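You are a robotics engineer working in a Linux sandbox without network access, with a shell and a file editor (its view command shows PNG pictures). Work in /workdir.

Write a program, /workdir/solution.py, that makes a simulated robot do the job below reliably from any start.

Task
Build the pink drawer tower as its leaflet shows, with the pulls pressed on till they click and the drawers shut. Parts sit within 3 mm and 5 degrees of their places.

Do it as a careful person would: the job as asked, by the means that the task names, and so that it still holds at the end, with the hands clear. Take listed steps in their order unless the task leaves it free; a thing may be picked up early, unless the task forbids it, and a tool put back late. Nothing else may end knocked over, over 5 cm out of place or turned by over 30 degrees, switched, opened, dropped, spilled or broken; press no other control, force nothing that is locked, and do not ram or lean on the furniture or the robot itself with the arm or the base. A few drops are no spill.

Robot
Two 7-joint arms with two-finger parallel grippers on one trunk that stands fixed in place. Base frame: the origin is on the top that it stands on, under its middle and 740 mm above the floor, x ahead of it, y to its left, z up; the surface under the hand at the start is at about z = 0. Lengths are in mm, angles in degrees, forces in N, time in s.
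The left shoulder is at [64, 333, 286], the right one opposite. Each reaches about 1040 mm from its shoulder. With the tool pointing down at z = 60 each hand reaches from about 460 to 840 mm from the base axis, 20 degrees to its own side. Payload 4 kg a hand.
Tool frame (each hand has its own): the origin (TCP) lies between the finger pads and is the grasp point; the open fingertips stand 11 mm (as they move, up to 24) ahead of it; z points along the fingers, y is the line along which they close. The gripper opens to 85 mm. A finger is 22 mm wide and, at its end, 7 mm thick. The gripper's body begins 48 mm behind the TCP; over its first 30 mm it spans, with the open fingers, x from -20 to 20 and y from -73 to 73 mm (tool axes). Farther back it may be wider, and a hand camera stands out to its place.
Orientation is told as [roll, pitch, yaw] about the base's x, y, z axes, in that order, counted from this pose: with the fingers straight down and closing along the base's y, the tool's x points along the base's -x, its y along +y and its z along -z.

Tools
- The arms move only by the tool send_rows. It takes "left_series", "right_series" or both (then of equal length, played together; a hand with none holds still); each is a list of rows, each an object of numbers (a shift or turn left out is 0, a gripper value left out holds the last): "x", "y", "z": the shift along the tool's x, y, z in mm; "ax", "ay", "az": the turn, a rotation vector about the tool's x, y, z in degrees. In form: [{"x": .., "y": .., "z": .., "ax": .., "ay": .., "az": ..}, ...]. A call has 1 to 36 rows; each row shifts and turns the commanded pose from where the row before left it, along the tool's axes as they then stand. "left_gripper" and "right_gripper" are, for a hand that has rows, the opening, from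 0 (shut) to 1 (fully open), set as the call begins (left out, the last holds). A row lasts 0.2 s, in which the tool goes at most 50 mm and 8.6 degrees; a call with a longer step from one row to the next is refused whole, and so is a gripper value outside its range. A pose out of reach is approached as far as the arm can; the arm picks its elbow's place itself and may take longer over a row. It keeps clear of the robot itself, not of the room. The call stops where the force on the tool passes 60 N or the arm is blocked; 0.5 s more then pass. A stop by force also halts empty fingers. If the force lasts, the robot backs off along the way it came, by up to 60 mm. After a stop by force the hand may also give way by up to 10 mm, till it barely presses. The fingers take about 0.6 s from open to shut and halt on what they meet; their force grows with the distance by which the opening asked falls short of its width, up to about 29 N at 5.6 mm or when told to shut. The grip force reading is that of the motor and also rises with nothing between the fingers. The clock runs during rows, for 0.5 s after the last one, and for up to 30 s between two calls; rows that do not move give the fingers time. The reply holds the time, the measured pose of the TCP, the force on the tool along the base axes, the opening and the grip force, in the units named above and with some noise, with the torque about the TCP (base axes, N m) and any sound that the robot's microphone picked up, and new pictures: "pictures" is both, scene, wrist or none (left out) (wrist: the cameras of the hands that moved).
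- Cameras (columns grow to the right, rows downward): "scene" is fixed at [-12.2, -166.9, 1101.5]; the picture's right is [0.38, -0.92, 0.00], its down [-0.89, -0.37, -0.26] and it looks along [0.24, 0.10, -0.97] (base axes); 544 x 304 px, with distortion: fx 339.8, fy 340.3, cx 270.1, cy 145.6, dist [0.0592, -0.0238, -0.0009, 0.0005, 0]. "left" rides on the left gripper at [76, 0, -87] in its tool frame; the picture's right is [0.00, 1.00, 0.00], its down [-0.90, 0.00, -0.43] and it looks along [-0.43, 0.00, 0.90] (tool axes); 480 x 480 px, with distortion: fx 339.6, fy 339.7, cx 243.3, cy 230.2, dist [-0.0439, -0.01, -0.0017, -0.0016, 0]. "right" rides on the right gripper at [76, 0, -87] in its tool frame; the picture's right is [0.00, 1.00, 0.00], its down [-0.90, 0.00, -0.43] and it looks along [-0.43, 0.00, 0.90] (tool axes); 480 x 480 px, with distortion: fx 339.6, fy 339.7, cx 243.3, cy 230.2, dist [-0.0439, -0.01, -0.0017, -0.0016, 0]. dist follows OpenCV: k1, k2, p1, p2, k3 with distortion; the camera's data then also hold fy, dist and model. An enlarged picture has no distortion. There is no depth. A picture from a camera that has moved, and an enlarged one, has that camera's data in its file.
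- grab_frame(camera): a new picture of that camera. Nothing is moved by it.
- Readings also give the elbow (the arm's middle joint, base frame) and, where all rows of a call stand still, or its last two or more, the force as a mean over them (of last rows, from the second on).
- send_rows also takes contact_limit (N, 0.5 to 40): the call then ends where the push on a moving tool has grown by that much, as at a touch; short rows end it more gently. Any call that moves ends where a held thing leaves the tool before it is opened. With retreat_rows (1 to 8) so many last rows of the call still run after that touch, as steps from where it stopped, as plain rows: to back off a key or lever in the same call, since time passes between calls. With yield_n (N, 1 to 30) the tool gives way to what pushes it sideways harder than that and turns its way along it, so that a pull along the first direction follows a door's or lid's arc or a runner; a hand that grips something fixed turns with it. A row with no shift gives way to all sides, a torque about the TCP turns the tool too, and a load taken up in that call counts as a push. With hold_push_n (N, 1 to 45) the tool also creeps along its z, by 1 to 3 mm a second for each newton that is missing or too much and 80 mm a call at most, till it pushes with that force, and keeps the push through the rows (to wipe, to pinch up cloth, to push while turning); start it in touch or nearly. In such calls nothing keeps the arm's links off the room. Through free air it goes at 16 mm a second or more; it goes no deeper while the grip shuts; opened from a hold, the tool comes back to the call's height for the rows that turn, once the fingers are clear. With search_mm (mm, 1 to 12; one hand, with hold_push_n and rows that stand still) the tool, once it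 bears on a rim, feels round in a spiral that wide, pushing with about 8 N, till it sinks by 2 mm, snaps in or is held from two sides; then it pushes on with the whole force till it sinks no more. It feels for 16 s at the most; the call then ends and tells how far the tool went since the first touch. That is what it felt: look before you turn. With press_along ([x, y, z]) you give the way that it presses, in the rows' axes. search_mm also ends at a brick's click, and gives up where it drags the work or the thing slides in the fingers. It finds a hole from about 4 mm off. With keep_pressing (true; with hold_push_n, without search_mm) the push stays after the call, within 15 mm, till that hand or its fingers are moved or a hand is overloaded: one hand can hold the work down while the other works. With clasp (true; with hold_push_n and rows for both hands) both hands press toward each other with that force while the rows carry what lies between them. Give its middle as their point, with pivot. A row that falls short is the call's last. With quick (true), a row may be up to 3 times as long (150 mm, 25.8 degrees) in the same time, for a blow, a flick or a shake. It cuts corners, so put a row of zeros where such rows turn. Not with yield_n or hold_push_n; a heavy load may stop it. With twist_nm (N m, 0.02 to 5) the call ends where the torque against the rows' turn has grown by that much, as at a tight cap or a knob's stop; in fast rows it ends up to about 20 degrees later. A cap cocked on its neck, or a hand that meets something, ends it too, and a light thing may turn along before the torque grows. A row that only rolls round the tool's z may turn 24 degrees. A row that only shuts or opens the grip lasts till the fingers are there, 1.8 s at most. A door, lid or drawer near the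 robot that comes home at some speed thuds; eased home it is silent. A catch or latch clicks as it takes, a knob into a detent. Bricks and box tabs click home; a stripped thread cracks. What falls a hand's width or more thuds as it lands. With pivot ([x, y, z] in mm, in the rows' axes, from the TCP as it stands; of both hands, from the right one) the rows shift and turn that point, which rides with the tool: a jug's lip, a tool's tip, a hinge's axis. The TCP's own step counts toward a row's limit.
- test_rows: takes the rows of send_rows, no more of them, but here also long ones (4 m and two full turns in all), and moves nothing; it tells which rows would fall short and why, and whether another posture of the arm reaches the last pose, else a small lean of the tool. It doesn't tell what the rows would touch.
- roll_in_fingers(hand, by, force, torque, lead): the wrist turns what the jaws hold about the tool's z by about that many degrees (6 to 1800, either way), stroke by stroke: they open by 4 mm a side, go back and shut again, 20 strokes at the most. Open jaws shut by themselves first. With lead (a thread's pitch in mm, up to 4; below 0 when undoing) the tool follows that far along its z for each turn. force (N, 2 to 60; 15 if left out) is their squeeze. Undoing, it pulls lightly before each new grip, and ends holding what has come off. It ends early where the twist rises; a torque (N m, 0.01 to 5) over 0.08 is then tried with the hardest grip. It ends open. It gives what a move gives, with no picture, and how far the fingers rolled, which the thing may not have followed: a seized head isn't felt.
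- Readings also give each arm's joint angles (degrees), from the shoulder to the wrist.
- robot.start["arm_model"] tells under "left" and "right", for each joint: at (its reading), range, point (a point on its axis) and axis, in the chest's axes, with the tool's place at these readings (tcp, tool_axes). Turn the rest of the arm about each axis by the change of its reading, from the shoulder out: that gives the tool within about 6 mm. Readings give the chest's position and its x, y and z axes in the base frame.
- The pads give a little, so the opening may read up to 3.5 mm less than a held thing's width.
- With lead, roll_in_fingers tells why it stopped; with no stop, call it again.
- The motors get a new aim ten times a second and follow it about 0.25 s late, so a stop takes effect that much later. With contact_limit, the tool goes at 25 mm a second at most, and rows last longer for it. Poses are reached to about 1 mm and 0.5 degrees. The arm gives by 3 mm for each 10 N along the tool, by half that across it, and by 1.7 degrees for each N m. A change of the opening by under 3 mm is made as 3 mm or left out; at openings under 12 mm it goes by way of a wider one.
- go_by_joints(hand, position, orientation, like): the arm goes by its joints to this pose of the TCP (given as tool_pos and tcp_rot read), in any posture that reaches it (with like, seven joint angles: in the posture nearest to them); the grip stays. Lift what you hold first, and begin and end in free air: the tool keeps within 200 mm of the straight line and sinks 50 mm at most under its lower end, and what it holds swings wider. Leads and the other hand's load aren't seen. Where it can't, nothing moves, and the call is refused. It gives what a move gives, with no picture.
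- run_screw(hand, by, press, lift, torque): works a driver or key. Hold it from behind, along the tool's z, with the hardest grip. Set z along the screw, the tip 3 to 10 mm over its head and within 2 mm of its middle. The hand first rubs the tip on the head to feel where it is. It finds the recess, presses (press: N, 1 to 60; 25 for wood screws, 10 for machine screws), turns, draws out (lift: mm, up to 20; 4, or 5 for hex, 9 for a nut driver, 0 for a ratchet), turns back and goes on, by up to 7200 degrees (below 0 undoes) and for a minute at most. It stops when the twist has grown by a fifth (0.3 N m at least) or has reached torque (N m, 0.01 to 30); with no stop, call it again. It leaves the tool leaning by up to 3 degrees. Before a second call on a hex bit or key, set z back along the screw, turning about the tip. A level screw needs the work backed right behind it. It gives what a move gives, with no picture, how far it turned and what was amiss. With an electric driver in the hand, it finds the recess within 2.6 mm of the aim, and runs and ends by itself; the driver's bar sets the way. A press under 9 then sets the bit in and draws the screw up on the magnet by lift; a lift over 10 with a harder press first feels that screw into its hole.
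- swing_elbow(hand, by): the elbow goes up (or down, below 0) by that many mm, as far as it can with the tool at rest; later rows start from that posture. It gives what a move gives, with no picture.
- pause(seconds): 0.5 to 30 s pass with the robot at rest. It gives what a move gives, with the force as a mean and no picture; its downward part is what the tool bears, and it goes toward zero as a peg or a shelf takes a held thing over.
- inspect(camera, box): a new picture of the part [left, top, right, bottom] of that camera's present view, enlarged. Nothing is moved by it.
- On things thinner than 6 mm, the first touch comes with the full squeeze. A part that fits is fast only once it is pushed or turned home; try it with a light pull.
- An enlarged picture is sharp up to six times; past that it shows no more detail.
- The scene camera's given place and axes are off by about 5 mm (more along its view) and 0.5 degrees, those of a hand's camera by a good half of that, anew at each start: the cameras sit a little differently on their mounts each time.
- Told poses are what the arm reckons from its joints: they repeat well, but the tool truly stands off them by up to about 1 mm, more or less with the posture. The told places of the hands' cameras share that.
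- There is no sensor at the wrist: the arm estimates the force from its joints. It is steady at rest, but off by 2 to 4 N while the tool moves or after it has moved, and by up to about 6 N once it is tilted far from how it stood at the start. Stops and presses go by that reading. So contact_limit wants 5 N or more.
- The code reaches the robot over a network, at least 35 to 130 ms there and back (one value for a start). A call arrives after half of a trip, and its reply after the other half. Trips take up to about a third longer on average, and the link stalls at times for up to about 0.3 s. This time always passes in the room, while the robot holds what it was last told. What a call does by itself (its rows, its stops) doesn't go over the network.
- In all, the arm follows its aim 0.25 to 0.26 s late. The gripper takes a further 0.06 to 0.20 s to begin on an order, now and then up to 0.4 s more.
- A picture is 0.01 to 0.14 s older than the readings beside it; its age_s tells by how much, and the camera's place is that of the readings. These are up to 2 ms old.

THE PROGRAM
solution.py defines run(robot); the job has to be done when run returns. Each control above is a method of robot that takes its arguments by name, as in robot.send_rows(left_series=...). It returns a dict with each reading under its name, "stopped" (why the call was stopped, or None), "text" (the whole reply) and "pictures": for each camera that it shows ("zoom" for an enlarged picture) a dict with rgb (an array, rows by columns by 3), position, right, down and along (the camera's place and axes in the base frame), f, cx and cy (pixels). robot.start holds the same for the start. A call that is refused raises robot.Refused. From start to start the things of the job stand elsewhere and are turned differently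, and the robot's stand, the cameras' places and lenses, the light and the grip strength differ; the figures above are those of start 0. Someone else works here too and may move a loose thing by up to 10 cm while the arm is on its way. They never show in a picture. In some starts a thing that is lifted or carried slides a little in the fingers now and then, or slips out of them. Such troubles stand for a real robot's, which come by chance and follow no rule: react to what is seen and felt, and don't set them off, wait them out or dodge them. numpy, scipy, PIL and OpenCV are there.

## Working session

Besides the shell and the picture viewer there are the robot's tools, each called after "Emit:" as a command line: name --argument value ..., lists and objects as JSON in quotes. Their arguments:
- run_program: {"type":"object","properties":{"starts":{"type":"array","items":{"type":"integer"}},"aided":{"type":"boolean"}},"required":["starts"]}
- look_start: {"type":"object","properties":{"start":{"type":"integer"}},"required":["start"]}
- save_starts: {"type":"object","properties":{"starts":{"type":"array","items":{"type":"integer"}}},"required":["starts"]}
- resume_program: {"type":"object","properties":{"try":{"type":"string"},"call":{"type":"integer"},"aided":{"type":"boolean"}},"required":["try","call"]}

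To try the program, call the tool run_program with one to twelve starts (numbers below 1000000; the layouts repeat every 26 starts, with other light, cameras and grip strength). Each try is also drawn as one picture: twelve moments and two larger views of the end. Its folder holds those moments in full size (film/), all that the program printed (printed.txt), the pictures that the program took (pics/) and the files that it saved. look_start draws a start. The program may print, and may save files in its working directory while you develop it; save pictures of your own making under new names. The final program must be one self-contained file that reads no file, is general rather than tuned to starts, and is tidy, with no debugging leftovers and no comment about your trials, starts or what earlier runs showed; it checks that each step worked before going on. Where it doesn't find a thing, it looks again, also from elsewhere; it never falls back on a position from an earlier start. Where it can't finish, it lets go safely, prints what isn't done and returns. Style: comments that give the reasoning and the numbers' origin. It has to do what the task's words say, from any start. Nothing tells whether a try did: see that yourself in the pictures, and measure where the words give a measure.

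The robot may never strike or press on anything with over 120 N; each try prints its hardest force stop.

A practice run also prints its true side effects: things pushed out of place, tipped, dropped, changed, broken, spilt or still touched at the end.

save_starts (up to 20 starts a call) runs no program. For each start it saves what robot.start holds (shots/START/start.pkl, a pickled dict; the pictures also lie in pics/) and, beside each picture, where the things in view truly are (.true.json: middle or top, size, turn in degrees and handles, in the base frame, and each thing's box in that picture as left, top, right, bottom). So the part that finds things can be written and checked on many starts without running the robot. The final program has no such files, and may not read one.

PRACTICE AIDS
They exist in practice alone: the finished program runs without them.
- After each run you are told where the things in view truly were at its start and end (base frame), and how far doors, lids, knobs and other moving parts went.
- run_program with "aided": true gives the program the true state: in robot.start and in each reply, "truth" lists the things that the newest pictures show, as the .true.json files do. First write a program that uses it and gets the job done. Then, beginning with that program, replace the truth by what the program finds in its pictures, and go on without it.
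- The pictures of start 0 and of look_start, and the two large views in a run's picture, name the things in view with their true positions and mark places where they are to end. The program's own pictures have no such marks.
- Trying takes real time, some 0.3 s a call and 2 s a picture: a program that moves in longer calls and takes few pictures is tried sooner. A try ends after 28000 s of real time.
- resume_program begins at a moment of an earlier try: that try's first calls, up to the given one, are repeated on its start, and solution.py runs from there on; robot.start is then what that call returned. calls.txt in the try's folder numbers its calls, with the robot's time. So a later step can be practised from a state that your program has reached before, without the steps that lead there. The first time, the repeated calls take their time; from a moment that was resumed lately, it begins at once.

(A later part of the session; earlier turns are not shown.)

```bash
cd /workdir && cat src/55_grips.py src/60_travel.py
```

```text
# ------------------------------------------------------------------ choosing a grip

# Where a part can be pinched: a frame whose y is the closing line, the half sizes of what lies between the pads,
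# and a bonus for holding it near its middle.
PINCHES = dict(
    base=[(flat(0, 54.5, 13), (11, 1.5, 5), 0)],
    wall=[(flat(0, 0, 17, 90), (19, 6, 17), 0)],
    drawer=[(flat(0, -52.6, 22), (11, 1.4, 8), 0), (flat(0, 52.6, 22), (11, 1.4, 8), -0.1), (flat(0, 0, 18, 90), (19, 38, 12), 0)]
    + [(flat(k * 36.6, y, 22, 90), (11, 1.4, 8), -0.2) for k in (-1, 1) for y in (-18, 18)],
    divider=[(flat(0, 0, 17), (15, 1.5, 8), 0)],
    shelf=[(flat(k * 37.75, 0, 4, 90), (15, 13.25, 4), 0) for k in (-1, 1)]
    + [(flat(0, -46.25, 4), (11, 9.75, 4), -0.2), (flat(0, 44.25, 4), (11, 11.75, 4), -0.3)],
    top=[(flat(0, -4.5, 11), (11, 9.2, 5), 0), (flat(0, 21.2, 11), (11, 34.8, 5), -0.1), (flat(0, -49.2, 11), (15, 6.8, 5), -0.4)],
    pull=[(flat(0, -1, 5.25, 90), (6.5, 13, 5.25), 0), (flat(0, -5, 5.25), (5, 10.5, 5.25), -0.2)],
    cup=[(flat(0, 0, 36, yaw), (2, 21, 12), 0) for yaw in range(0, 180, 30)])

# Poorer pinches for parts that have fallen over: a frame and half sizes as above, and the spots (x, z) in that frame to which
# a corner of the pads may reach. Those that close along a part's length let the hand turn it upright; the others only move it.
MAKESHIFTS = dict(
    wall=[(flat(0, y, 41), (1, 3, 6.5), (-4.5, 4.5), (3, 5, 7, 9)) for y in (-PEG_Y, PEG_Y)]
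    + [(shift(z=17) @ turn(X, 90), (6, 17, 19), (-4, 4), (-11, 11))],
    divider=[(flat(0, 0, 12.5, 90), (1.3, 34.5, 12.5), (-0.4, 0.4), (-11, 5, 7, 9, 11)),
             (shift(z=12.5) @ turn(X, 90), (15, 12.5, 1.3), (-11, 11), (-0.4, 0.4))],
    drawer=[(shift(z=15) @ turn(X, 90), (38, 15, 54), (-24, 24), (-40, 40))],
    cup=[(flat(0, 0, 24, 90), (2, 21, 24), (-14, -8, 8, 14), (-12, -6, 0, 6, 12))])


def opening_for(width):
    """5 mm of air on either side; under 12 mm the fingers would first swing wider."""
    return float(np.clip(width + 10, 14, 85))


@functools.cache
def finger_points(opening):
    boxes = finger_boxes(opening)
    slim = boxes[:, 1, 2] > tip_ahead(opening) - 20
    return np.vstack([skin(boxes[slim], 4), skin(boxes[~slim], 9)])


WRIST_POINTS = skin(WRIST_BOXES, 16)


@dataclasses.dataclass
class Grips:
    """Tool poses in a part's frame, each with the width gripped and a cost that grows as the pads' area shrinks."""
    poses: np.ndarray
    widths: np.ndarray
    costs: np.ndarray

    @staticmethod
    def of(rows):
        return Grips(*map(np.array, zip(*rows)))


def face_points(half_x, half_z):
    return np.stack(np.meshgrid(np.linspace(-half_x, half_x, 21), [0], np.linspace(-half_z, half_z, 21)), -1).reshape(-1, 3)


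def proper_grips(kind):
    """The pads lie flat whichever way the tool leans about the closing line."""
    for frame, (half_x, half_y, half_z), bonus in PINCHES[kind]:
        face, full = face_points(half_x, half_z), min(1, 11 / half_x) * min(1, 9 / half_z)
        offsets = dict(pull=np.arange(-12, 13, 2), cup=[0]).get(kind, [0, 11 - half_x, half_x - 11] if half_x > 11 else [0])
        for lean, side, offset in itertools.product(np.arange(0, 360, 7.5), (0, 180), offsets):
            tool = turn(Y, lean) @ DOWN @ turn(Z, side) @ shift(offset)
            local = apply(inv(tool), face)
            depths = local[abs(local[:, 0]) <= 11, 2]
            for tip in np.arange(min(depths.max(), depths.min() + 20), depths.min() + 3.5, -max(0.8, half_z / 8)):
                share = np.sum(depths <= tip) / len(face) / full
                if share > 0.22:
                    yield frame @ tool @ shift(z=tip - tip_ahead(2 * half_y)), 2 * half_y, 0.01 * abs(offset) - bonus - np.log(min(share, 1))


def makeshift_grips(kind):
    for frame, (half_x, half_y, half_z), xs, zs in MAKESHIFTS.get(kind, []):
        for lean, side, edge, x, z in itertools.product(np.arange(0, 360, 7.5), (0, 180), (-11, 11), xs, zs):
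            tip = shift(x, 0, z) @ turn(Y, lean) @ DOWN @ turn(Z, side) @ shift(edge)
            local = apply(inv(tip), face_points(half_x, half_z))
            area = 4 * half_x * half_z * np.mean((abs(local[:, 0]) <= 11) & (abs(local[:, 2] + 15) <= 15))
            if area > 2.5:
                yield frame @ tip @ shift(z=-tip_ahead(2 * half_y)), 2 * half_y, 3 + 0.5 * np.log(200 / area)


@functools.cache
def grips_of(kind, makeshift=False):
    return Grips.of([*proper_grips(kind), *(makeshift_grips(kind) if makeshift else ())])


def rough_grips(part):
    """Grips across a small part's outline, however it lies; it may turn in them, so they only serve to get it into the open."""
    hull = apply(part.pose, part.shape.hull)
    for yaw, pitch, cant in itertools.product(range(0, 360, 15), (0, -20, 20), (0, -15, 15)):
        tool = shift(*hull.mean(0)) @ tool_at(yaw, pitch) @ turn(X, cant)
        local = apply(inv(tool), hull)
        width, middle = 2.0 * round(np.ptp(local[:, 1]) / 2), (local[:, 1].min() + local[:, 1].max()) / 2
        for offset, tip in itertools.product((0, -5, 5), (6, 4, 2, 0)):
            yield inv(part.pose) @ tool @ shift(offset, middle, tip - tip_ahead(width)), width, 3 + (abs(offset) - tip + width) / 10


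def lean_of(tools):
    return np.degrees(np.arccos(np.clip(-tools[..., 2, 2], -1, 1)))


def drawn_back(tools):
    """The tool poses 25 mm back along the way that fingers come to a part: from above, but parallel to their pads."""
    across, out = tools[..., :3, 1], tools.copy()
    out[..., :3, 3] += 25 * unit(Z - across * across[..., 2:])
    return out


def room_costs(world, part, pose, grips, widths):
    """How well a hand can come to a part at some pose with each grip.
    Infinite where it would come within 1.5 mm of something; less room than 4, 10 or 25 mm costs a little."""
    tools, around = pose @ grips, world.terrain(pose[:3, 3], 330, 1.0, [part])
    cost, back = np.where(lean_of(tools) < 61, (lean_of(tools) / 35) ** 2, np.inf), drawn_back(tools)
    ways = unit((back - tools)[:, :3, 3])
    _, firsts, groups = np.unique(np.c_[widths, np.round(12 * ways)], axis=0, return_index=True, return_inverse=True)
    for group, first in enumerate(firsts):
        shut, apart = finger_points(widths[first]), finger_points(opening_for(widths[first]))
        # The part itself is mapped as the fingers meet it, and raised out of the map's floor.
        level = shift(z=400) @ turn(unit(np.cross(ways[first], Z)), np.degrees(np.arccos(min(1, ways[first, 2])))) @ shift(*-pose[:3, 3])
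        itself = Terrain([(level @ pose, part.shape.boxes)], (0, 0), 150, 1.0)
        tests = [(around, tools, shut[shut[:, 2] > shut[:, 2].max() - 1], 1.5, 0.8, np.inf), (itself, level @ tools, apart, 1.5, 0.8, np.inf),
                 (around, tools, apart, 1.5, 0.8, np.inf), (around, tools, shut, 1.5, 0.8, np.inf), (around, tools, WRIST_POINTS, 8, 6, np.inf),
                 (around, tools, apart, 4, 0.8, 0.4), (around, tools, apart, 10, 0.8, 0.15), (around, tools, WRIST_POINTS, 25, 20, 0.4)]
        if ways[first, 2] < 0.995:
            tests += [(around, back, apart, 1.5, 0.8, np.inf), (around, back, WRIST_POINTS, 8, 6, np.inf)]
        for terrain, poses, points, margin, air, fine in tests:
            open_ones = np.flatnonzero((groups.ravel() == group) & np.isfinite(cost))
            for some in np.array_split(open_ones, len(open_ones) // 300 + 1):
                cost[some] += np.where(terrain.headroom(poses[some], points, margin) < air, fine, 0)
    return cost


def reach_cost(world, arm, tools):
    """Infinite for poses out of the arm's reach, there or 50 mm higher; being near a joint's end costs a little."""
    _, first, back = np.unique(np.round(tools.reshape(-1, 16) / ([0.01, 0.01, 0.01, 12] * 4)), axis=0, return_index=True, return_inverse=True)
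    room = np.minimum(*(world.reach(arm, shift(z=z) @ tools[first])[1] for z in (0, 50)))[back.ravel()]
    return np.where(room > 4, 0.8 * np.maximum(1 - room / 20, 0) ** 2, np.inf)


def grip_costs(world, part, pose, grips, fit=True):
    """For each arm and each grip: the cost of holding the part at this pose. Only the grips that are `fit` are tried."""
    costs = np.full((2, len(grips.poses)), np.inf)
    some = np.flatnonzero(fit & (lean_of(pose @ grips.poses) < 61))
    room = room_costs(world, part, pose, grips.poses[some], grips.widths[some])
    some, room = some[np.isfinite(room)], room[np.isfinite(room)]
    if len(some):
        costs[:, some] = [room + reach_cost(world, arm, pose @ grips.poses[some]) for arm in world.rig.arms]
    return costs


class Seat:
    """Where a part is to go: `place` in the frame of the part `host`, or on the table if that is None.
    It meets its guides `entry` mm above, and belongs to a `step` of the leaflet."""

    def __init__(self, place, host=None, entry=0.0, step=None):
        self.place, self.host, self.entry, self.step = place, host, entry, step

    @property
    def goal(self):
        return self.host.pose @ self.place if self.host else self.place

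    def miss(self, pose):
        """The shift and the turn by which a pose is off."""
        return six_of(inv(self.goal) @ pose)


@dataclasses.dataclass
class Plan:
    """Which arm takes which part by which grip (the tool's pose on the part), and to which seat."""
    arm: Arm
    part: Part
    grip: np.ndarray
    width: float
    seat: Seat
    cost: float


def plan_move(world, part, grips, seats, stops=(), shunned=()):
    """The first move on a part's best way to one of the seats, or None. On the way it may be laid down at up to two
    of the stops and be taken anew. Grips like those of the `shunned` plans cost more."""
    fit = bool(stops) | np.any([lean_of(seat.goal @ grips.poses) < 61 for seat in seats], axis=0)
    here = grip_costs(world, part, part.pose, grips, fit) + grips.costs
    if np.isinf(here).all():
        return None
    for old in (plan for plan in shunned if plan.part is part):
        alike = (np.einsum('nij,ij->n', grips.poses[:, :3, :3], old.grip[:3, :3]) > 2.8) & (grips.widths == old.width)
        here[world.rig.arms.index(old.arm)] += 1.5 * alike
    fit = bool(stops) | np.isfinite(here).any(0)
    # A poor grip counts twice at a seat, where the part has to keep its place in the fingers.
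    ends = ways = [(seat, grip_costs(world, part, seat.goal, grips, fit) + grips.costs * (grips.costs > 2)) for seat in seats]
    halts = [(stop, grip_costs(world, part, stop.goal, grips)) for stop in stops]
    for _ in range(2):
        onward = np.min([costs for _, costs in ways], axis=0) + grips.costs
        ways = ends + [(stop, costs + 2 + (costs + onward).min()) for stop, costs in halts]
    seat, total = min(((seat, here + costs) for seat, costs in ways), key=lambda way: way[1].min())
    side, k = np.unravel_index(total.argmin(), total.shape)
    return Plan(world.rig.arms[side], part, grips.poses[k], grips.widths[k], seat, total.min()) if np.isfinite(total.min()) else None


# ------------------------------------------------------------------ getting about


class Pilot:
    """Moves the arms through free air."""

    def __init__(self, world):
        self.world, self.rig, self.parked = world, world.rig, set()

    def unfold(self):
        """Draws each hand up and back along its own arm, where the way must be free, and sets its elbow upright."""
        for arm in self.rig.arms:
            bearing, radius, z = arm.chain.polar(arm.aim)
            arm.slide(25 * Z)
            arm.line(arm.chain.at_polar(arm.aim, bearing, min(radius, 330), 400))
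        for arm in self.rig.arms:
            goal = arm.aim @ turn(Z, -arm.chain.handed * arm.chain.solve([arm.aim])[0][0, 6])
            self.take_posture(arm, goal, arm.chain.solve([goal])[0][0])
            self.parked.add(arm)

    def take_posture(self, arm, pose, q):
        angles = Rotation.from_matrix((pose @ DOWN)[:3, :3]).as_euler('xyz', degrees=True)
        with contextlib.suppress(self.rig.robot.Refused):
            self.rig.call('go_by_joints', hand=arm.name, position=pose[:3, 3].tolist(), orientation=angles.tolist(), like=q.tolist())
        arm.aim = arm.pose

    def route(self, arm, goal, terrain):
        """The lowest way to the goal that keeps well over everything: up, round the shoulder and down, if need be with the hand upright.
        A long way also keeps 70 mm over the table, for someone may have moved a part into it."""
        chain, start, points = arm.chain, arm.aim, arm.points
        snug = min(2, *terrain.headroom([start, goal], points, 4)) - 1

        def clear(poses, margin, air):
            q, room = self.world.reach(arm, poses)
            return room.min() > min(1, room[0] - 1) and np.all(abs(np.diff(q[:, 6])) < 60) and terrain.headroom(poses, points, margin).min() >= air

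        straight = [start] + between(start, goal, 12, 5)
        if norm(rotvec(inv(start) @ goal)) < 25 and len(straight) < 16 and clear(straight, 8, arm.air - 7):
            return between(start, goal, 25, 7)
        polars = chain.polar(start), chain.polar(goal)
        upright = [flat(*pose[:3, 3], yaw_of(pose @ DOWN)) @ DOWN for pose in (start, goal)]
        for margin, ends, (rise, draw) in itertools.product((24, 12, 4), ((start, goal), upright), self.DETOURS):
            least = [pose[2, 3] + max(0, 70 - apply(pose, points)[:, 2].min()) for pose in ends]
            a, b = (chain.at_polar(pose, bearing, radius + np.clip(380 - radius, -draw, draw), max(z, min(least) + rise))
                    for pose, (bearing, radius, _), z in zip(ends, polars, least))
            if terrain.headroom([a, b], points, margin).min() < arm.air or self.world.reach(arm, [a, b])[1].min() < 1:
                continue
            across = chain.swing(a, b, arm.joints[6])
            # Slanting legs begin with a lift, to come out from between the neighbours.
            up, down = (between(p, shift(z=min(40, (top - p)[2, 3])) @ p, 25, 7) for p, top in ((start, a), (goal, b)))
            up, down = up + between(up[-1], a, 25, 7), down + between(down[-1], b, 25, 7)
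            if clear([a] + across, margin, arm.air) and clear([start] + up, 4, snug) and clear([goal] + down, 4, snug):
                return up + across + down[::-1] + [goal]
        return None

    DETOURS = sorted(itertools.product((0, 30, 70, 120, 180, 250, 330, 420), (0, 70, 160, 300)), key=lambda d: d[0] + 0.6 * d[1])

    @staticmethod
    def gap(spines, others):
        """The air between two arms. Their feet can't give way, and are left to the map of heights."""
        return spatial.cKDTree(others[:, 8:].reshape(-1, 3)).query(spines[:, 8:].reshape(-1, 3))[0].min() - 110

    def make_way(self, arm, poses):
        """Parks the other arm high, near its own shoulder and as far as may be from these poses of `arm`."""
        other = self.rig.other(arm)
        spines, here = arm.chain.spine(arm.chain.solve(poses)[0]), arm.chain.spine(arm.joints)
        air, least = (self.gap(s, other.chain.spine(other.joints)) for s in (spines, here))
        if other in self.parked and air > 50:
            return
        terrain, side = self.world.terrain(), np.sign(other.chain.shoulder[1])
        spots = np.array([other.chain.at_polar(tool_at(side * bearing + 180 + roll, 0), side * bearing, radius, z)
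                          for bearing in range(-50, 110, 10) for radius, z in ((290, 420), (380, 420), (380, 560)) for roll in (-90, 0, 90)])
        q, room = self.world.reach(other, spots)
        gaps = np.array([self.gap(spines, spine[None]) for spine in other.chain.spine(q)])
        fit = (room > 10) & (terrain.headroom(spots, other.points, 24) > 30) & (gaps > (air + 5 if other in self.parked else min(air, 20) - 5))
        for k in [k for k in np.argsort(0.1 * abs(q - other.joints).max(1) - np.minimum(gaps, 220)) if fit[k]][:12]:
            path = self.route(other, spots[k], terrain)
            if path and self.gap(other.chain.spine(other.chain.solve(path)[0]), here) > min(least - 10, 0):
                self.follow(other, path)
                self.parked.add(other)
                air = gaps[k]
                break
        if air < -15:  # the links are slimmer than reckoned, and the arms keep clear of each other by themselves
            raise NoWay('the other arm has nowhere to go')

    def safe_run(self, arm, postures, poses):
        """For each posture: through how many of the poses the elbow stays high and off the walls, and the joints off their ends."""
        q = arm.chain.track(postures, poses).reshape(-1, 7)
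        least = min(14, self.world.elbow_room(arm, arm.joints)[0] - 2)
        sideways = abs(np.sin(np.radians(q[:, 1])) * np.sin(np.radians(q[:, 2])))
        safe = (self.world.elbow_room(arm, q) > least) & (arm.chain.slack(q) > 1) & (sideways < 0.3)
        return np.cumprod(safe.reshape(-1, len(poses)), axis=1).sum(1)

    def follow(self, arm, path, beyond=()):
        """Goes along a path, and on the way sets the elbow anew before it drifts too far.
        The last posture also serves for the poses `beyond`."""
        poses, fresh = path + list(beyond), False
        while poses:
            run = self.safe_run(arm, arm.joints, poses)[0]
            if run < min(len(poses), 6) and not fresh:
                postures = arm.chain.postures(arm.aim)
                postures = postures[self.world.elbow_room(arm, postures) > 14]
                runs, fresh = self.safe_run(arm, postures, poses) if len(postures) else [0], True
                if max(runs) > run:
                    self.take_posture(arm, arm.aim, postures[np.argmax(runs)])
                continue
            ahead = len(poses) - len(beyond)
            if ahead == 0 and (run == len(poses) or fresh):
                break
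            if run == 0:
                raise NoWay(f'the {arm.name} elbow has no room')
            leg = poses[:min(ahead, run if run == len(poses) else max(1, run - 2))]
            stopped = arm.send(leg) or not arm.arrived and arm.send([arm.aim] * 4)
            if stopped:
                raise Setback(f'the {arm.name} arm was stopped: {stopped}')
            if not arm.arrived:
                arm.aim = arm.pose
                raise NoWay(f'the {arm.name} arm fell short')
            poses, fresh = poses[len(leg):], False

    def go(self, arm, goal, then=None):
        """Takes the arm to a pose in free air, from which it may go straight on to the pose `then`."""
        path = self.route(arm, goal, self.world.terrain())
        if path is None:
            raise NoWay(f'no way for the {arm.name} arm')
        beyond = [] if then is None else between(goal, then, norm((then - goal)[:3, 3]) / 2.5 + 1, 180)
        self.make_way(arm, [arm.aim] + path + beyond)
        self.parked.discard(arm)
        self.follow(arm, path, beyond)

    def above(self, arm, pose, least=25.0):
        """The pose raised till the hand and its load are in free air."""
        terrain = self.world.terrain(pose[:3, 3], 360, 2.0)
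        rises = [max(least, arm.air + 1 - terrain.headroom(pose, arm.points, margin)[0]) for margin in (12, 6, 2)]
        return shift(z=next((r for r in rises if r < 140), 70)) @ pose

    def view(self, arms, target, distance, turned=None, unlike=(), slant=0.0):
        """Takes a hand camera to where it sees the target clear of the fingers, from about `distance` and `slant` degrees
        off the vertical. The hand is turned as `turned` if that can be, and otherwise than the poses `unlike`."""
        terrain, choices = self.world.terrain(), []
        for arm in arms:
            tools = [tool_at(heading, pitch) for heading in range(0, 360, 20) for pitch in (-20, -8, 2, 14, 32, 50)]
            bonus = [0] * len(tools) + [3] * (turned is not None)
            tools = np.array(tools + [turned] * (turned is not None))
            sight = tools[:, :3, :3] @ arm.camera[:3, :3] @ unit([0, -0.2, 1])
            cost = 2.5 * (np.arccos(np.clip(-sight[:, 2], -1, 1)) - np.radians(slant)) ** 2 + (lean_of(tools) / 60) ** 2 - bonus
            for pose in unlike:
                cost += np.maximum(tools[:, :3, 0] @ pose[:3, 0] + 0.4, 0) ** 2
            for stretch in (1, 1.25, 1.55, 0.85):
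                poses = tools.copy()
                poses[:, :3, 3] = target - stretch * distance * sight - tools[:, :3, :3] @ arm.camera[:3, 3]
                q, room = self.world.reach(arm, poses)
                total = cost + 3 * abs(np.log(stretch)) + abs(q - arm.joints).max(1) / 500 + np.maximum(1 - room / 25, 0)
                total += 0.4 * (terrain.headroom(poses, arm.points, 24) < 20) + 0.3 * (arm in self.parked)
                fit = (room > 6) & (sight[:, 2] < -0.7) & (terrain.headroom(poses, arm.points, 12) > arm.air)
                choices += [(c, arm, pose) for c, pose in zip(total[fit], poses[fit])]
        for _, arm, pose in sorted(choices, key=lambda c: c[0])[:8]:
            with contextlib.suppress(NoWay):
                self.go(arm, pose)
                return arm
        return None
```

```bash
cd /workdir && cat src/65_survey.py; cat t35.py; cat dev.py; cat sm lg
```

```text
# ------------------------------------------------------------------ the first look round


def look_at(arm, points):
    """A picture of these points, enlarged if they fill only part of the view."""
    view = arm.foresee(arm.pose)
    uv = view.project(points)
    least = max(40, 40 * view.f[0] / norm(points.mean(0) - view.pose[:3, 3]))  # over 6 pixels to the mm, bevels blur the edges
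    middle, half = (uv.min(0) + uv.max(0)) / 2, max(np.ptp(uv, axis=0).max() / 2 + 10, least)
    if half > 170:
        return arm.snap()
    middle = np.clip(middle, half, arm.sample.size - half - 1)
    return arm.snap(np.r_[middle - half, middle + half])


def around(part, margin=12.0):
    return apply(part.pose, corners((part.shape.bounds + np.outer([-1, 1], [margin, margin, 0]))[None])[0])


class Scout:
    """Finds the parts and keeps track of them."""

    PITCH, HEIGHT = 170.0, 420.0  # pictures from this height and this far apart show each spot steeply about three times

    def __init__(self, pilot):
        self.pilot, self.world, self.rig = pilot, pilot.world, pilot.rig
        self.nodes = np.array([(x, y, 0) for x in 140 + self.PITCH * np.arange(4) for y in self.PITCH * np.arange(-5, 6)])

    def tour(self, nodes):
        """Pictures of these spots, each arm taking those on its side."""
        pictures = []
        for arm in sorted(self.rig.arms, key=lambda a: a in self.pilot.parked):
            mine = [n for n in nodes if (n[1] > 0) == (arm.chain.shoulder[1] > 0)]
            while mine:
                node = mine.pop(int(np.argmin([norm(n - arm.aim[:3, 3]) for n in mine])))
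                if self.world.relief.near_table(node):
                    looker = self.pilot.view([arm], node, self.HEIGHT) or self.pilot.view([self.rig.other(arm)], node, self.HEIGHT)
                    if looker:
                        pictures.append(looker.snap())
                        self.world.relief.carve(pictures[-1], self.world.parts)
        return pictures

    def missing(self):
        return [kind for kind in KIT if sum(p.kind == kind for p in self.world.parts) < KIT[kind]]

    def survey(self):
        """Looks round the hands' first places, then round each part found, and farther out while any is missing."""
        world, start = self.world, self.rig.robot.start
        hints, reach, todo = np.array([arm.pose[:3, 3] * [1, 1, 0] for arm in self.rig.arms]), 260, self.nodes
        overviews = [Picture(start['pictures']['scene'])]
        self.pilot.unfold()
        overviews.append(Picture(self.rig.robot.grab_frame(camera='scene')['pictures']['scene']))
        pictures = [arm.snap() for arm in self.rig.arms]
        for picture in overviews + pictures:
            world.relief.carve(picture, [], 2)
        calibrated = False
        while reach < 700:
            near = norm(todo[:, None] - hints).min(1) < reach
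            fresh, todo = self.tour(todo[near]), todo[~near]
            pictures += fresh
            if fresh and not calibrated:
                calibrated = self.calibrate_both(pictures)
            if fresh and calibrated:
                # A part that was first seen at the edge of a picture is measured again from the better views.
                world.parts = [p for p in world.parts if confirm(p, pictures, 6.0) and p.match > 0.5]
                world.parts += search(self.missing(), pictures, world.parts)
                log('found', collections.Counter(p.kind for p in world.parts))  # dev
            if not fresh and not self.missing():
                break
            hints = np.array([p.middle * [1, 1, 0] for p in world.parts] or hints)
            reach = 150 if fresh else reach + self.PITCH
        for part in world.parts:
            part.pose = fit_resting(part, best_views(pictures, part, 3), world.solids([part])).pose
        world.relief = Relief(self.rig)
        for picture in overviews:
            world.relief.carve(picture, [], 5)
        self.add_holders(pictures)
        for picture in pictures:
            world.relief.carve(picture, [p for p in world.parts if p.kind != 'rack'])
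        for part in world.parts:
            world.relief.clear_under(part)
        log_world(world)  # dev

    def add_holders(self, pictures):
        """Notes the wooden rack under each wall that stands in one, and the board round the dividers."""
        world = self.world
        walls, dividers = ([p for p in world.loose if p.kind == kind and np.allclose(p.pose[2], RESTS[kind][0][2], atol=0.7)]
                           for kind in ('wall', 'divider'))
        racks = [Part('rack', flat(*p.pose[:2, 3], 0, yaw_of(p.pose))) for p in walls]
        world.parts += [rack for rack in racks if not any(norm(rack.middle - p.middle) < 4 for p in world.parts if p.kind == 'rack')]
        boards = [p.solid for p in world.parts if p.kind == 'board']
        if any(all(box_distance(apply(inv(pose), d.pose[None, :3, 3]), boxes) > 0 for pose, boxes in boards) for d in dividers):
            world.parts.append(find_board(dividers, pictures))

    def calibrate_both(self, pictures):
        """Calibrates the hands' cameras on the plates that the pictures show; till then two views may differ by 12 mm."""
        plates = search(['base', 'shelf', 'top'], pictures, [], doubt=14.0)
        if not (plates and all(self.calibrate(arm, plates) for arm in self.rig.arms)):
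            return False
        for picture in pictures:
            picture.mount = picture.arm.mount
        return True

    def calibrate(self, arm, plates):
        """Finds how the camera really sits on the hand, from views of one plate with the hand turned four ways."""
        for plate in sorted(plates, key=lambda p: abs(arm.chain.polar(p.pose)[1] - 430) + abs(p.pose[0, 3] - 320))[:3]:
            pictures, poses = [], []
            while len(poses) < 4 and self.pilot.view([arm], plate.middle, 230, unlike=poses):
                poses.append(arm.pose)
                pictures.append(look_at(arm, around(plate, 15)))
            trials = [[fit_resting(p, [picture], reach=12, play=(6, 0.5), count=2) for picture in pictures] for p in turnings(plate)[::2]]
            fits = [f for f in max(trials, key=lambda t: sum(map(merit, t))) if f.match > 0.45]
            log('calibrate', arm.name, plate.kind, [round(sum(map(merit, t))) for t in trials], [round(float(f.match), 2) for f in fits])  # dev
            if len(fits) >= 3:
                mount, plate.pose = fit_mount(fits)
                for picture in pictures:
                    picture.mount = mount
                proof = fit_resting(plate, pictures, reach=3, play=(0.3, 0.1))
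                log('  mount', np.round(six_of(mount), 2), 'plate', np.round(six_of(plate.pose), 2), round(proof.match, 2))  # dev
                if proof.match > 0.5:
                    arm.mount = mount
                    return True
        return False
import sys, re
from dev import *
S.log = lambda *a: None
def nums(s): return np.array([float(x) for x in re.findall(r'-?\d+\.?\d*(?:e-?\d+)?', s)])
kind = sys.argv[1]
for run in sys.argv[2:]:
    rs = {r.n: r for r in fits(run)}
    low = None; tower = host = None
    for line in open(glob.glob(f'runs/{run}*/log.txt')[0]):
        t = line[line.find(']') + 1:].strip()
        if t.startswith('lowered'): low = nums(t)
        if t.startswith('fit f'):
            r = rs[int(t.split()[1][1:])]
            if r.name == 'tower': tower = r
            if r.name == 'host': host = r
            if r.name == 'hand_' + kind and low is not None:
                pic = pictures(r)[0]
                pic.blinds = pic.blinds + [(r.pose, S.SHAPES[kind].boxes)]
                ref = host if kind in ('divider', 'pull') else tower
                T = ref.pose; z = max(m[1][2, 3] for m in ref.kinds)
                fit = S.best_fit(members(ref), T, [pic], (2, 2, 0.5, 0.1, 0.1, 0.5), ref.others, T @ S.shift(z=z + 25), {0: (3, 1), 1: (3, 1)})
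                a, b = (S.six_of(S.inv(X) @ r.pose) for X in (T, fit.pose))
                p = S.six_of(S.inv(T) @ r.prior)
                print(run, r.n, 'z', round(low[2]), 'felt', p[:2], 'hand', a[:2], 'both', b[:2], 'dz', round(b[2] - p[2], 1), 'match', round(fit.match, 2), round(fit.seen), fit.doubt[:2])
            low = None
import json, glob, cv2, numpy as np, os
import solution as S
def load(path, mount=np.eye(4)):
    d = json.load(open(path[:-4] + '.json')); d['rgb'] = cv2.imread(path)[:, :, ::-1].copy()
    return S.Picture(d, mount)
def overlay(pic, members, pose, others=(), k=2, img=None):
    im = cv2.resize(pic.rgb[:, :, ::-1], None, fx=k, fy=k, interpolation=cv2.INTER_CUBIC) if img is None else img
    o = S.Outline(members, pose, pic, others)
    if len(o.uv):
        off, tr, _ = S.pull_of_edges(o, 1.0)
        for uv, t in zip(o.uv, tr):
            cv2.circle(im, tuple(np.round(((uv + .5) * k - .5)*8).astype(int)), 8, (0, 255, 0) if t > 0.35 else (255, 80, 0), -1, cv2.LINE_AA, 3)
    return im
def one(kind): return [(S.SHAPES[kind], np.eye(4))]
def state(run, k):
    import pickle, zlib
    d = glob.glob(f'runs/{run}*')[0]; st = pickle.load(open(f'{d}/ck{k:02d}.pkl', 'rb'))
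    class R: pass
    r = R(); r.start = pickle.loads(zlib.decompress(open(d + '/start.z', 'rb').read())); r.Refused = KeyError
    job = S.Job(r); w = job.world
    w.parts = [S.Part(*p) for p in st['parts']]; w.tower = [w.parts[i] for i in st['tower']]; w.relief.heights = st['heights']
    for a, (m, aim, _) in zip(job.rig.arms, st['arms']): a.mount, a.aim, a.told_camera = m, aim, r.start['told'][a.name]
    S.restore_seats(job, st)
    return job
def shot(job, run, name, side=1, opening=20):
    arm = job.rig.arms[side]; p = load(glob.glob(f'runs/{run}*/pics/{name}*.png')[0], arm.mount)
    p.blinds = [(p.told @ S.inv(arm.told_camera), S.finger_boxes(opening))]; return p
np.set_printoptions(suppress=True, linewidth=200, precision=2)
class Rec: pass
def fits(run, names=None):
    """The Fit inputs that a run logged."""
    import pickle
    d = glob.glob(f'runs/{run}*')[0]
    metas = [(f[:-5] + '.png', json.load(open(f))) for f in sorted(glob.glob(d + '/pics/*.json')) if 'true' not in f]
    key = np.array([m['position'] + m['along'] + [m['f']] for _, m in metas])
    out, fh = [], open(d + '/fits.pkl', 'rb')
    while True:
        try: n, name, members, prior, pics, spread, others, axes, spans, pose = pickle.load(fh)
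        except EOFError: break
        if names and not name.startswith(names): continue
        r = Rec(); r.n, r.name, r.kinds, r.prior, r.spread, r.others, r.axes, r.spans, r.pose, r.run = n, name, members, prior, spread, others, axes, spans, pose, run
        r.pics = []
        for told, f, mount, blinds, arm in pics:
            k = np.argmin(abs(key - np.r_[told[:3, 3], told[:3, 2], f[0]]) @ [1, 1, 1, 100, 100, 100, 1])
            r.pics.append((metas[k][0], mount, blinds)); r.arm = arm
        out.append(r)
    return out
def pictures(r):
    out = []
    for f, mount, blinds in r.pics:
        p = load(f, mount); p.blinds = []
        for pose, boxes in blinds:
            if len(boxes) == 13 and hasattr(S, 'finger_blinds'): boxes = S.finger_blinds(2 * boxes[6, 0, 1])
            p.blinds.append((pose, boxes))
        out.append(p)
    return out
def members(r): return [(S.SHAPES[k], T) for k, T in r.kinds]
def draw(fit, k=1.5):
    ims = []
    for o, targets, w in fit.pairs:
        im = cv2.resize(o.picture.rgb[:, :, ::-1], None, fx=k, fy=k, interpolation=cv2.INTER_CUBIC)
        for uv, t in zip(o.uv, w / o.firmness):
            cv2.circle(im, tuple(np.round(((uv + .5) * k - .5) * 8).astype(int)), 7, (0, 255, 0) if t > 0.3 else (255, 80, 0), -1, cv2.LINE_AA, 3)
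        ims.append(im)
    return ims
def set_arm(job, side, pos, rot, q, w):
    a = job.rig.arms[side]; job.rig.reply = dict(job.rig.reply)
    job.rig.reply.update({f'{a.name}_tool_pos': pos, f'{a.name}_tcp_rot': rot, f'{a.name}_joint angles': q, f'{a.name}_gripper_width': w}); a.aim = a.pose
    return a
#!/bin/bash
# sm run [from [to]] : one line per step
f=$(ls -d /workdir/runs/$1* | head -1)/log.txt
python3 - "$f" "${2:-0}" "${3:-99}" <<'P'
import sys, re
k = 0; out = ['']; a, b = int(sys.argv[2]), int(sys.argv[3])
def nums(s): return [float(x) for x in re.findall(r'-?\d+\.?\d*', s.replace('np.float64', ''))]
for line in open(sys.argv[1]):
    t = line[line.find(']') + 1:].strip()
    if t.startswith('=== checkpoint'):
        k = int(t.split()[2]); out.append(f'{k}:' if a <= k <= b else ''); continue
    if not a <= k <= b: continue
    w = t.split()
    if t.startswith('PLAN'): s = f"{w[1]} {'L' if 'left' in w else 'R'} w{w[w.index('width')+1]} c{w[w.index('cost')+1]}" + (' STOP' if 'STOP' in w else '')
    elif t.startswith('fit f'): s = f"{w[2].split('_')[0][:2]}{w[4][1:]}" + (f'({w[1]})' if float(w[4]) < 0.4 else '')
    elif t.startswith('lowered'): s = 'v%.0f' % nums(t)[2]
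    elif t.startswith('slid'): v = nums(t); s = ('SLID' + str([round(x) for x in v[:6]])).replace(' ', '') if max(map(abs, v[:6])) > 2.5 else ''
    elif t.startswith('tower moved'): v = nums(t); s = ('TM' + str([round(v[i], 1) for i in (0, 1, 2, 5)])).replace(' ', '') if max(map(abs, v)) > 1.5 else ''
    elif t.startswith('CHECK'): v = nums(t); s = ('CK' + str([round(x, 1) for x in v])).replace(' ', '') if max(map(abs, v)) > 1.8 else 'ok'
    elif t.startswith('SETBACK'): s = '<' + t[8:60] + '>'
    elif t.startswith('TEXT'): s = '"' + t[5:70] + '"'
    elif t.startswith(('pressed', 'refound', 'drawer 0', 'drawer 1', 'drawer 2', 'found', 'NOTE')): s = re.sub(r' +', ' ', t)[:100]
    elif t.startswith('.') and 'STOP' in t and 'changed by as much' not in t: s = '!' + t[t.find('STOP') + 5:][:70] + '!'
    elif not line.startswith('[') and 'Error' in line: s = line.strip()
    else: s = ''
    if s: out[-1] += ' ' + s
for o in out:
    if o: print(o[:int(__import__('os').environ.get('W', 420))])
P
#!/bin/bash
# lg run [from_checkpoint [to_checkpoint]] : log without calls ; lg -c ... with calls
c=0; if [ "$1" = -c ]; then c=1; shift; fi
f=$(ls -d /workdir/runs/$1* | head -1)/log.txt
awk -v a="${2:-0}" -v b="${3:-99}" -v c=$c '/=== checkpoint/{for(i=1;i<=NF;i++) if($i=="checkpoint") k=$(i+1)} (k+0>=a && k+0<=b) { if (c || $0 !~ /    \. /  || $0 ~ /STOP/) print }' $f | sed -e 's/  */ /g' -e 's/np.float64//g' | cut -c1-${W:-200}
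```

```bash
cd /workdir && grep -n "def in_hand" -A22 solution.py | head -60; ls runs | tail -20; ls -la runs/$(ls runs | tail -1) | head -30; cat t33.py; cat t34.py
```

```text
2183:    def in_hand(self, arm, prior):
2184-        """The held part's pose, or None, and the picture that shows it. `prior` is where it would be if it has not slid."""
2185-        part = arm.held
2186-        picture = look_at(arm, apply(prior, corners(part.shape.bounds[None] + [[-10], [10]])[0]))
2187-        picture.blinds, blinds = arm.blinds(arm.pose, load=False), picture.blinds
2188-        fit = fit_held(part, prior, arm.pose @ shift(z=tip_ahead(arm.width) - 8), picture, self.world.solids())
2189-        log_fit('hand_' + part.kind, fit)  # dev
2190-        log('    slid', np.round(six_of(shift(z=8 - tip_ahead(arm.width)) @ inv(arm.pose) @ fit.pose @ inv(prior) @ arm.pose @ shift(z=tip_ahead(arm.width) - 8)), 2))  # dev
2191-        picture.blinds = blinds
2192-        return fit.pose if fit.match > 0.25 else None, picture
2193-
2194-    def frame(self):
2195-        """The tower's uppermost pink parts. All have a little play, so those lower down tell less about the next seat."""
2196-        return [p for p in self.world.tower if p.shape.colour == 'pink'][-3:]
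2197-
2198-    def locate(self, pictures):
2199-        """Measures where the tower stands now; it is light and slides at any touch."""
2200-        base, frame = self.world.tower[0], self.frame()
2201-        level = flat(*base.pose[:2, 3], 0, yaw_of(base.pose))
2202-        fit = best_fit(members_of(frame, base.pose), level, pictures, (8, 8, 1, 0.25, 0.25, 8), self.world.solids(frame),
2203-                       level @ shift(z=frame[-1].middle[2]), {0: (9, 1.5), 1: (9, 1.5), 5: (6, 1)})
2204-        log_fit('tower', fit)  # dev
2205-        log('    tower moved', np.round(six_of(inv(base.pose @ shift(z=frame[-1].middle[2])) @ fit.pose @ shift(z=frame[-1].middle[2])), 2))  # dev
024_start76
024_start79
024_start80
025_start74
026_start60
026_start62
026_start67
026_start70
027_start100
027_start103
027_start106
027_start95
028_start132
028_start136
028_start140
028_start145
028_start147
028_start150
028_start152
028_start155
total 176
drwxr-xr-x  4 agent agent   4096 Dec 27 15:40 .
drwxr-xr-x 76 agent agent   4096 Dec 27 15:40 ..
drwxr-xr-x  2 agent agent   4096 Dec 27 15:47 .link
-rw-r--r--  1 agent agent   7295 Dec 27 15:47 log.txt
drwxr-xr-x  2 agent agent   4096 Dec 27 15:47 pics
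-rw-r--r--  1 agent agent      0 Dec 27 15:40 printed.txt
-rw-r--r--  1 agent agent 145463 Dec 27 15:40 solution.py
-rw-r--r--  1 agent agent   4751 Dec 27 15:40 start.z
import sys, time
from dev import *
S.log = lambda *a: None
run = '028_start152'
job = state(run, 16); w = job.world
r = fits(run, 'any_pull')[-1]
part = [p for p in w.loose if p.kind == 'pull'][0]; part.pose = r.pose; part.pose = S.settled(part)
print(part.middle, part.pose)
c = np.int32((part.middle[:2] - w.relief.CORNER) / 5)
print(w.relief.heights[c[1] - 14:c[1] + 6, c[0] - 14:c[0] + 8].astype(int))
for p in pictures(r): w.relief.carve(p, w.known())
print(w.relief.heights[c[1] - 14:c[1] + 6, c[0] - 14:c[0] + 8].astype(int))
h0 = w.relief.heights
for er in (0, 1, 2):
    w.relief.heights = cv2.erode(h0, S.disc(er))
    for g in (S.grips_of('pull'), S.Grips.of(S.rough_grips(part))):
        cost = S.grip_costs(w, part, part.pose, g); print(er, np.isfinite(cost).sum(1), (cost + g.costs).min(1))
import re, glob, numpy as np, collections, sys
np.set_printoptions(suppress=True, linewidth=200, precision=1)
def nums(s): return np.array([float(x) for x in re.findall(r'-?\d+\.?\d*(?:e-?\d+)?', s)])
rows = []
for f in sorted(glob.glob('runs/0[12][0-9]*/log.txt')):
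    run = f.split('/')[1]
    if run < sys.argv[1]: continue
    cur = None; 
    for line in open(f):
        t = line[line.find(']') + 1:].strip()
        if t.startswith('PLAN'):
            w = t.split(); cur = None if 'STOP' in w else dict(run=run, kind=w[1], arm='L' if 'left' in w else 'R', w=w[w.index('width') + 1], low=[], slid=[], rot=None); 
            if cur: rows.append(cur)
        elif cur is None: continue
        elif t.startswith('slid'): cur['slid'].append(nums(t)[:6])
        elif t.startswith('lowered'): cur['low'].append(nums(t)[:6])
        elif t.startswith('CHECK ' + cur['kind']) and cur['kind'] != 'wall': cur = None
by = collections.defaultdict(list)
for r in rows:
    if r['low'] and r['slid']: by[r['kind']].append(r)
for k, rs in by.items():
    s = np.array([r['slid'][0] for r in rs]); first = np.array([r['low'][0][2] < (6 if k == 'pull' else 4.5) for r in rs])
    print(k, len(rs), 'first try', first.sum(), 'median slid', np.median(s, 0), 'mad', 1.5 * np.median(abs(s - np.median(s, 0)), 0), 'low', np.median([r['low'][0] for r in rs], 0))
    for r, ok in zip(rs, first):
        if not ok: print('     ', r['run'], r['arm'], r['w'], r['slid'][0], [int(l[2]) for l in r['low']][:12])
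```

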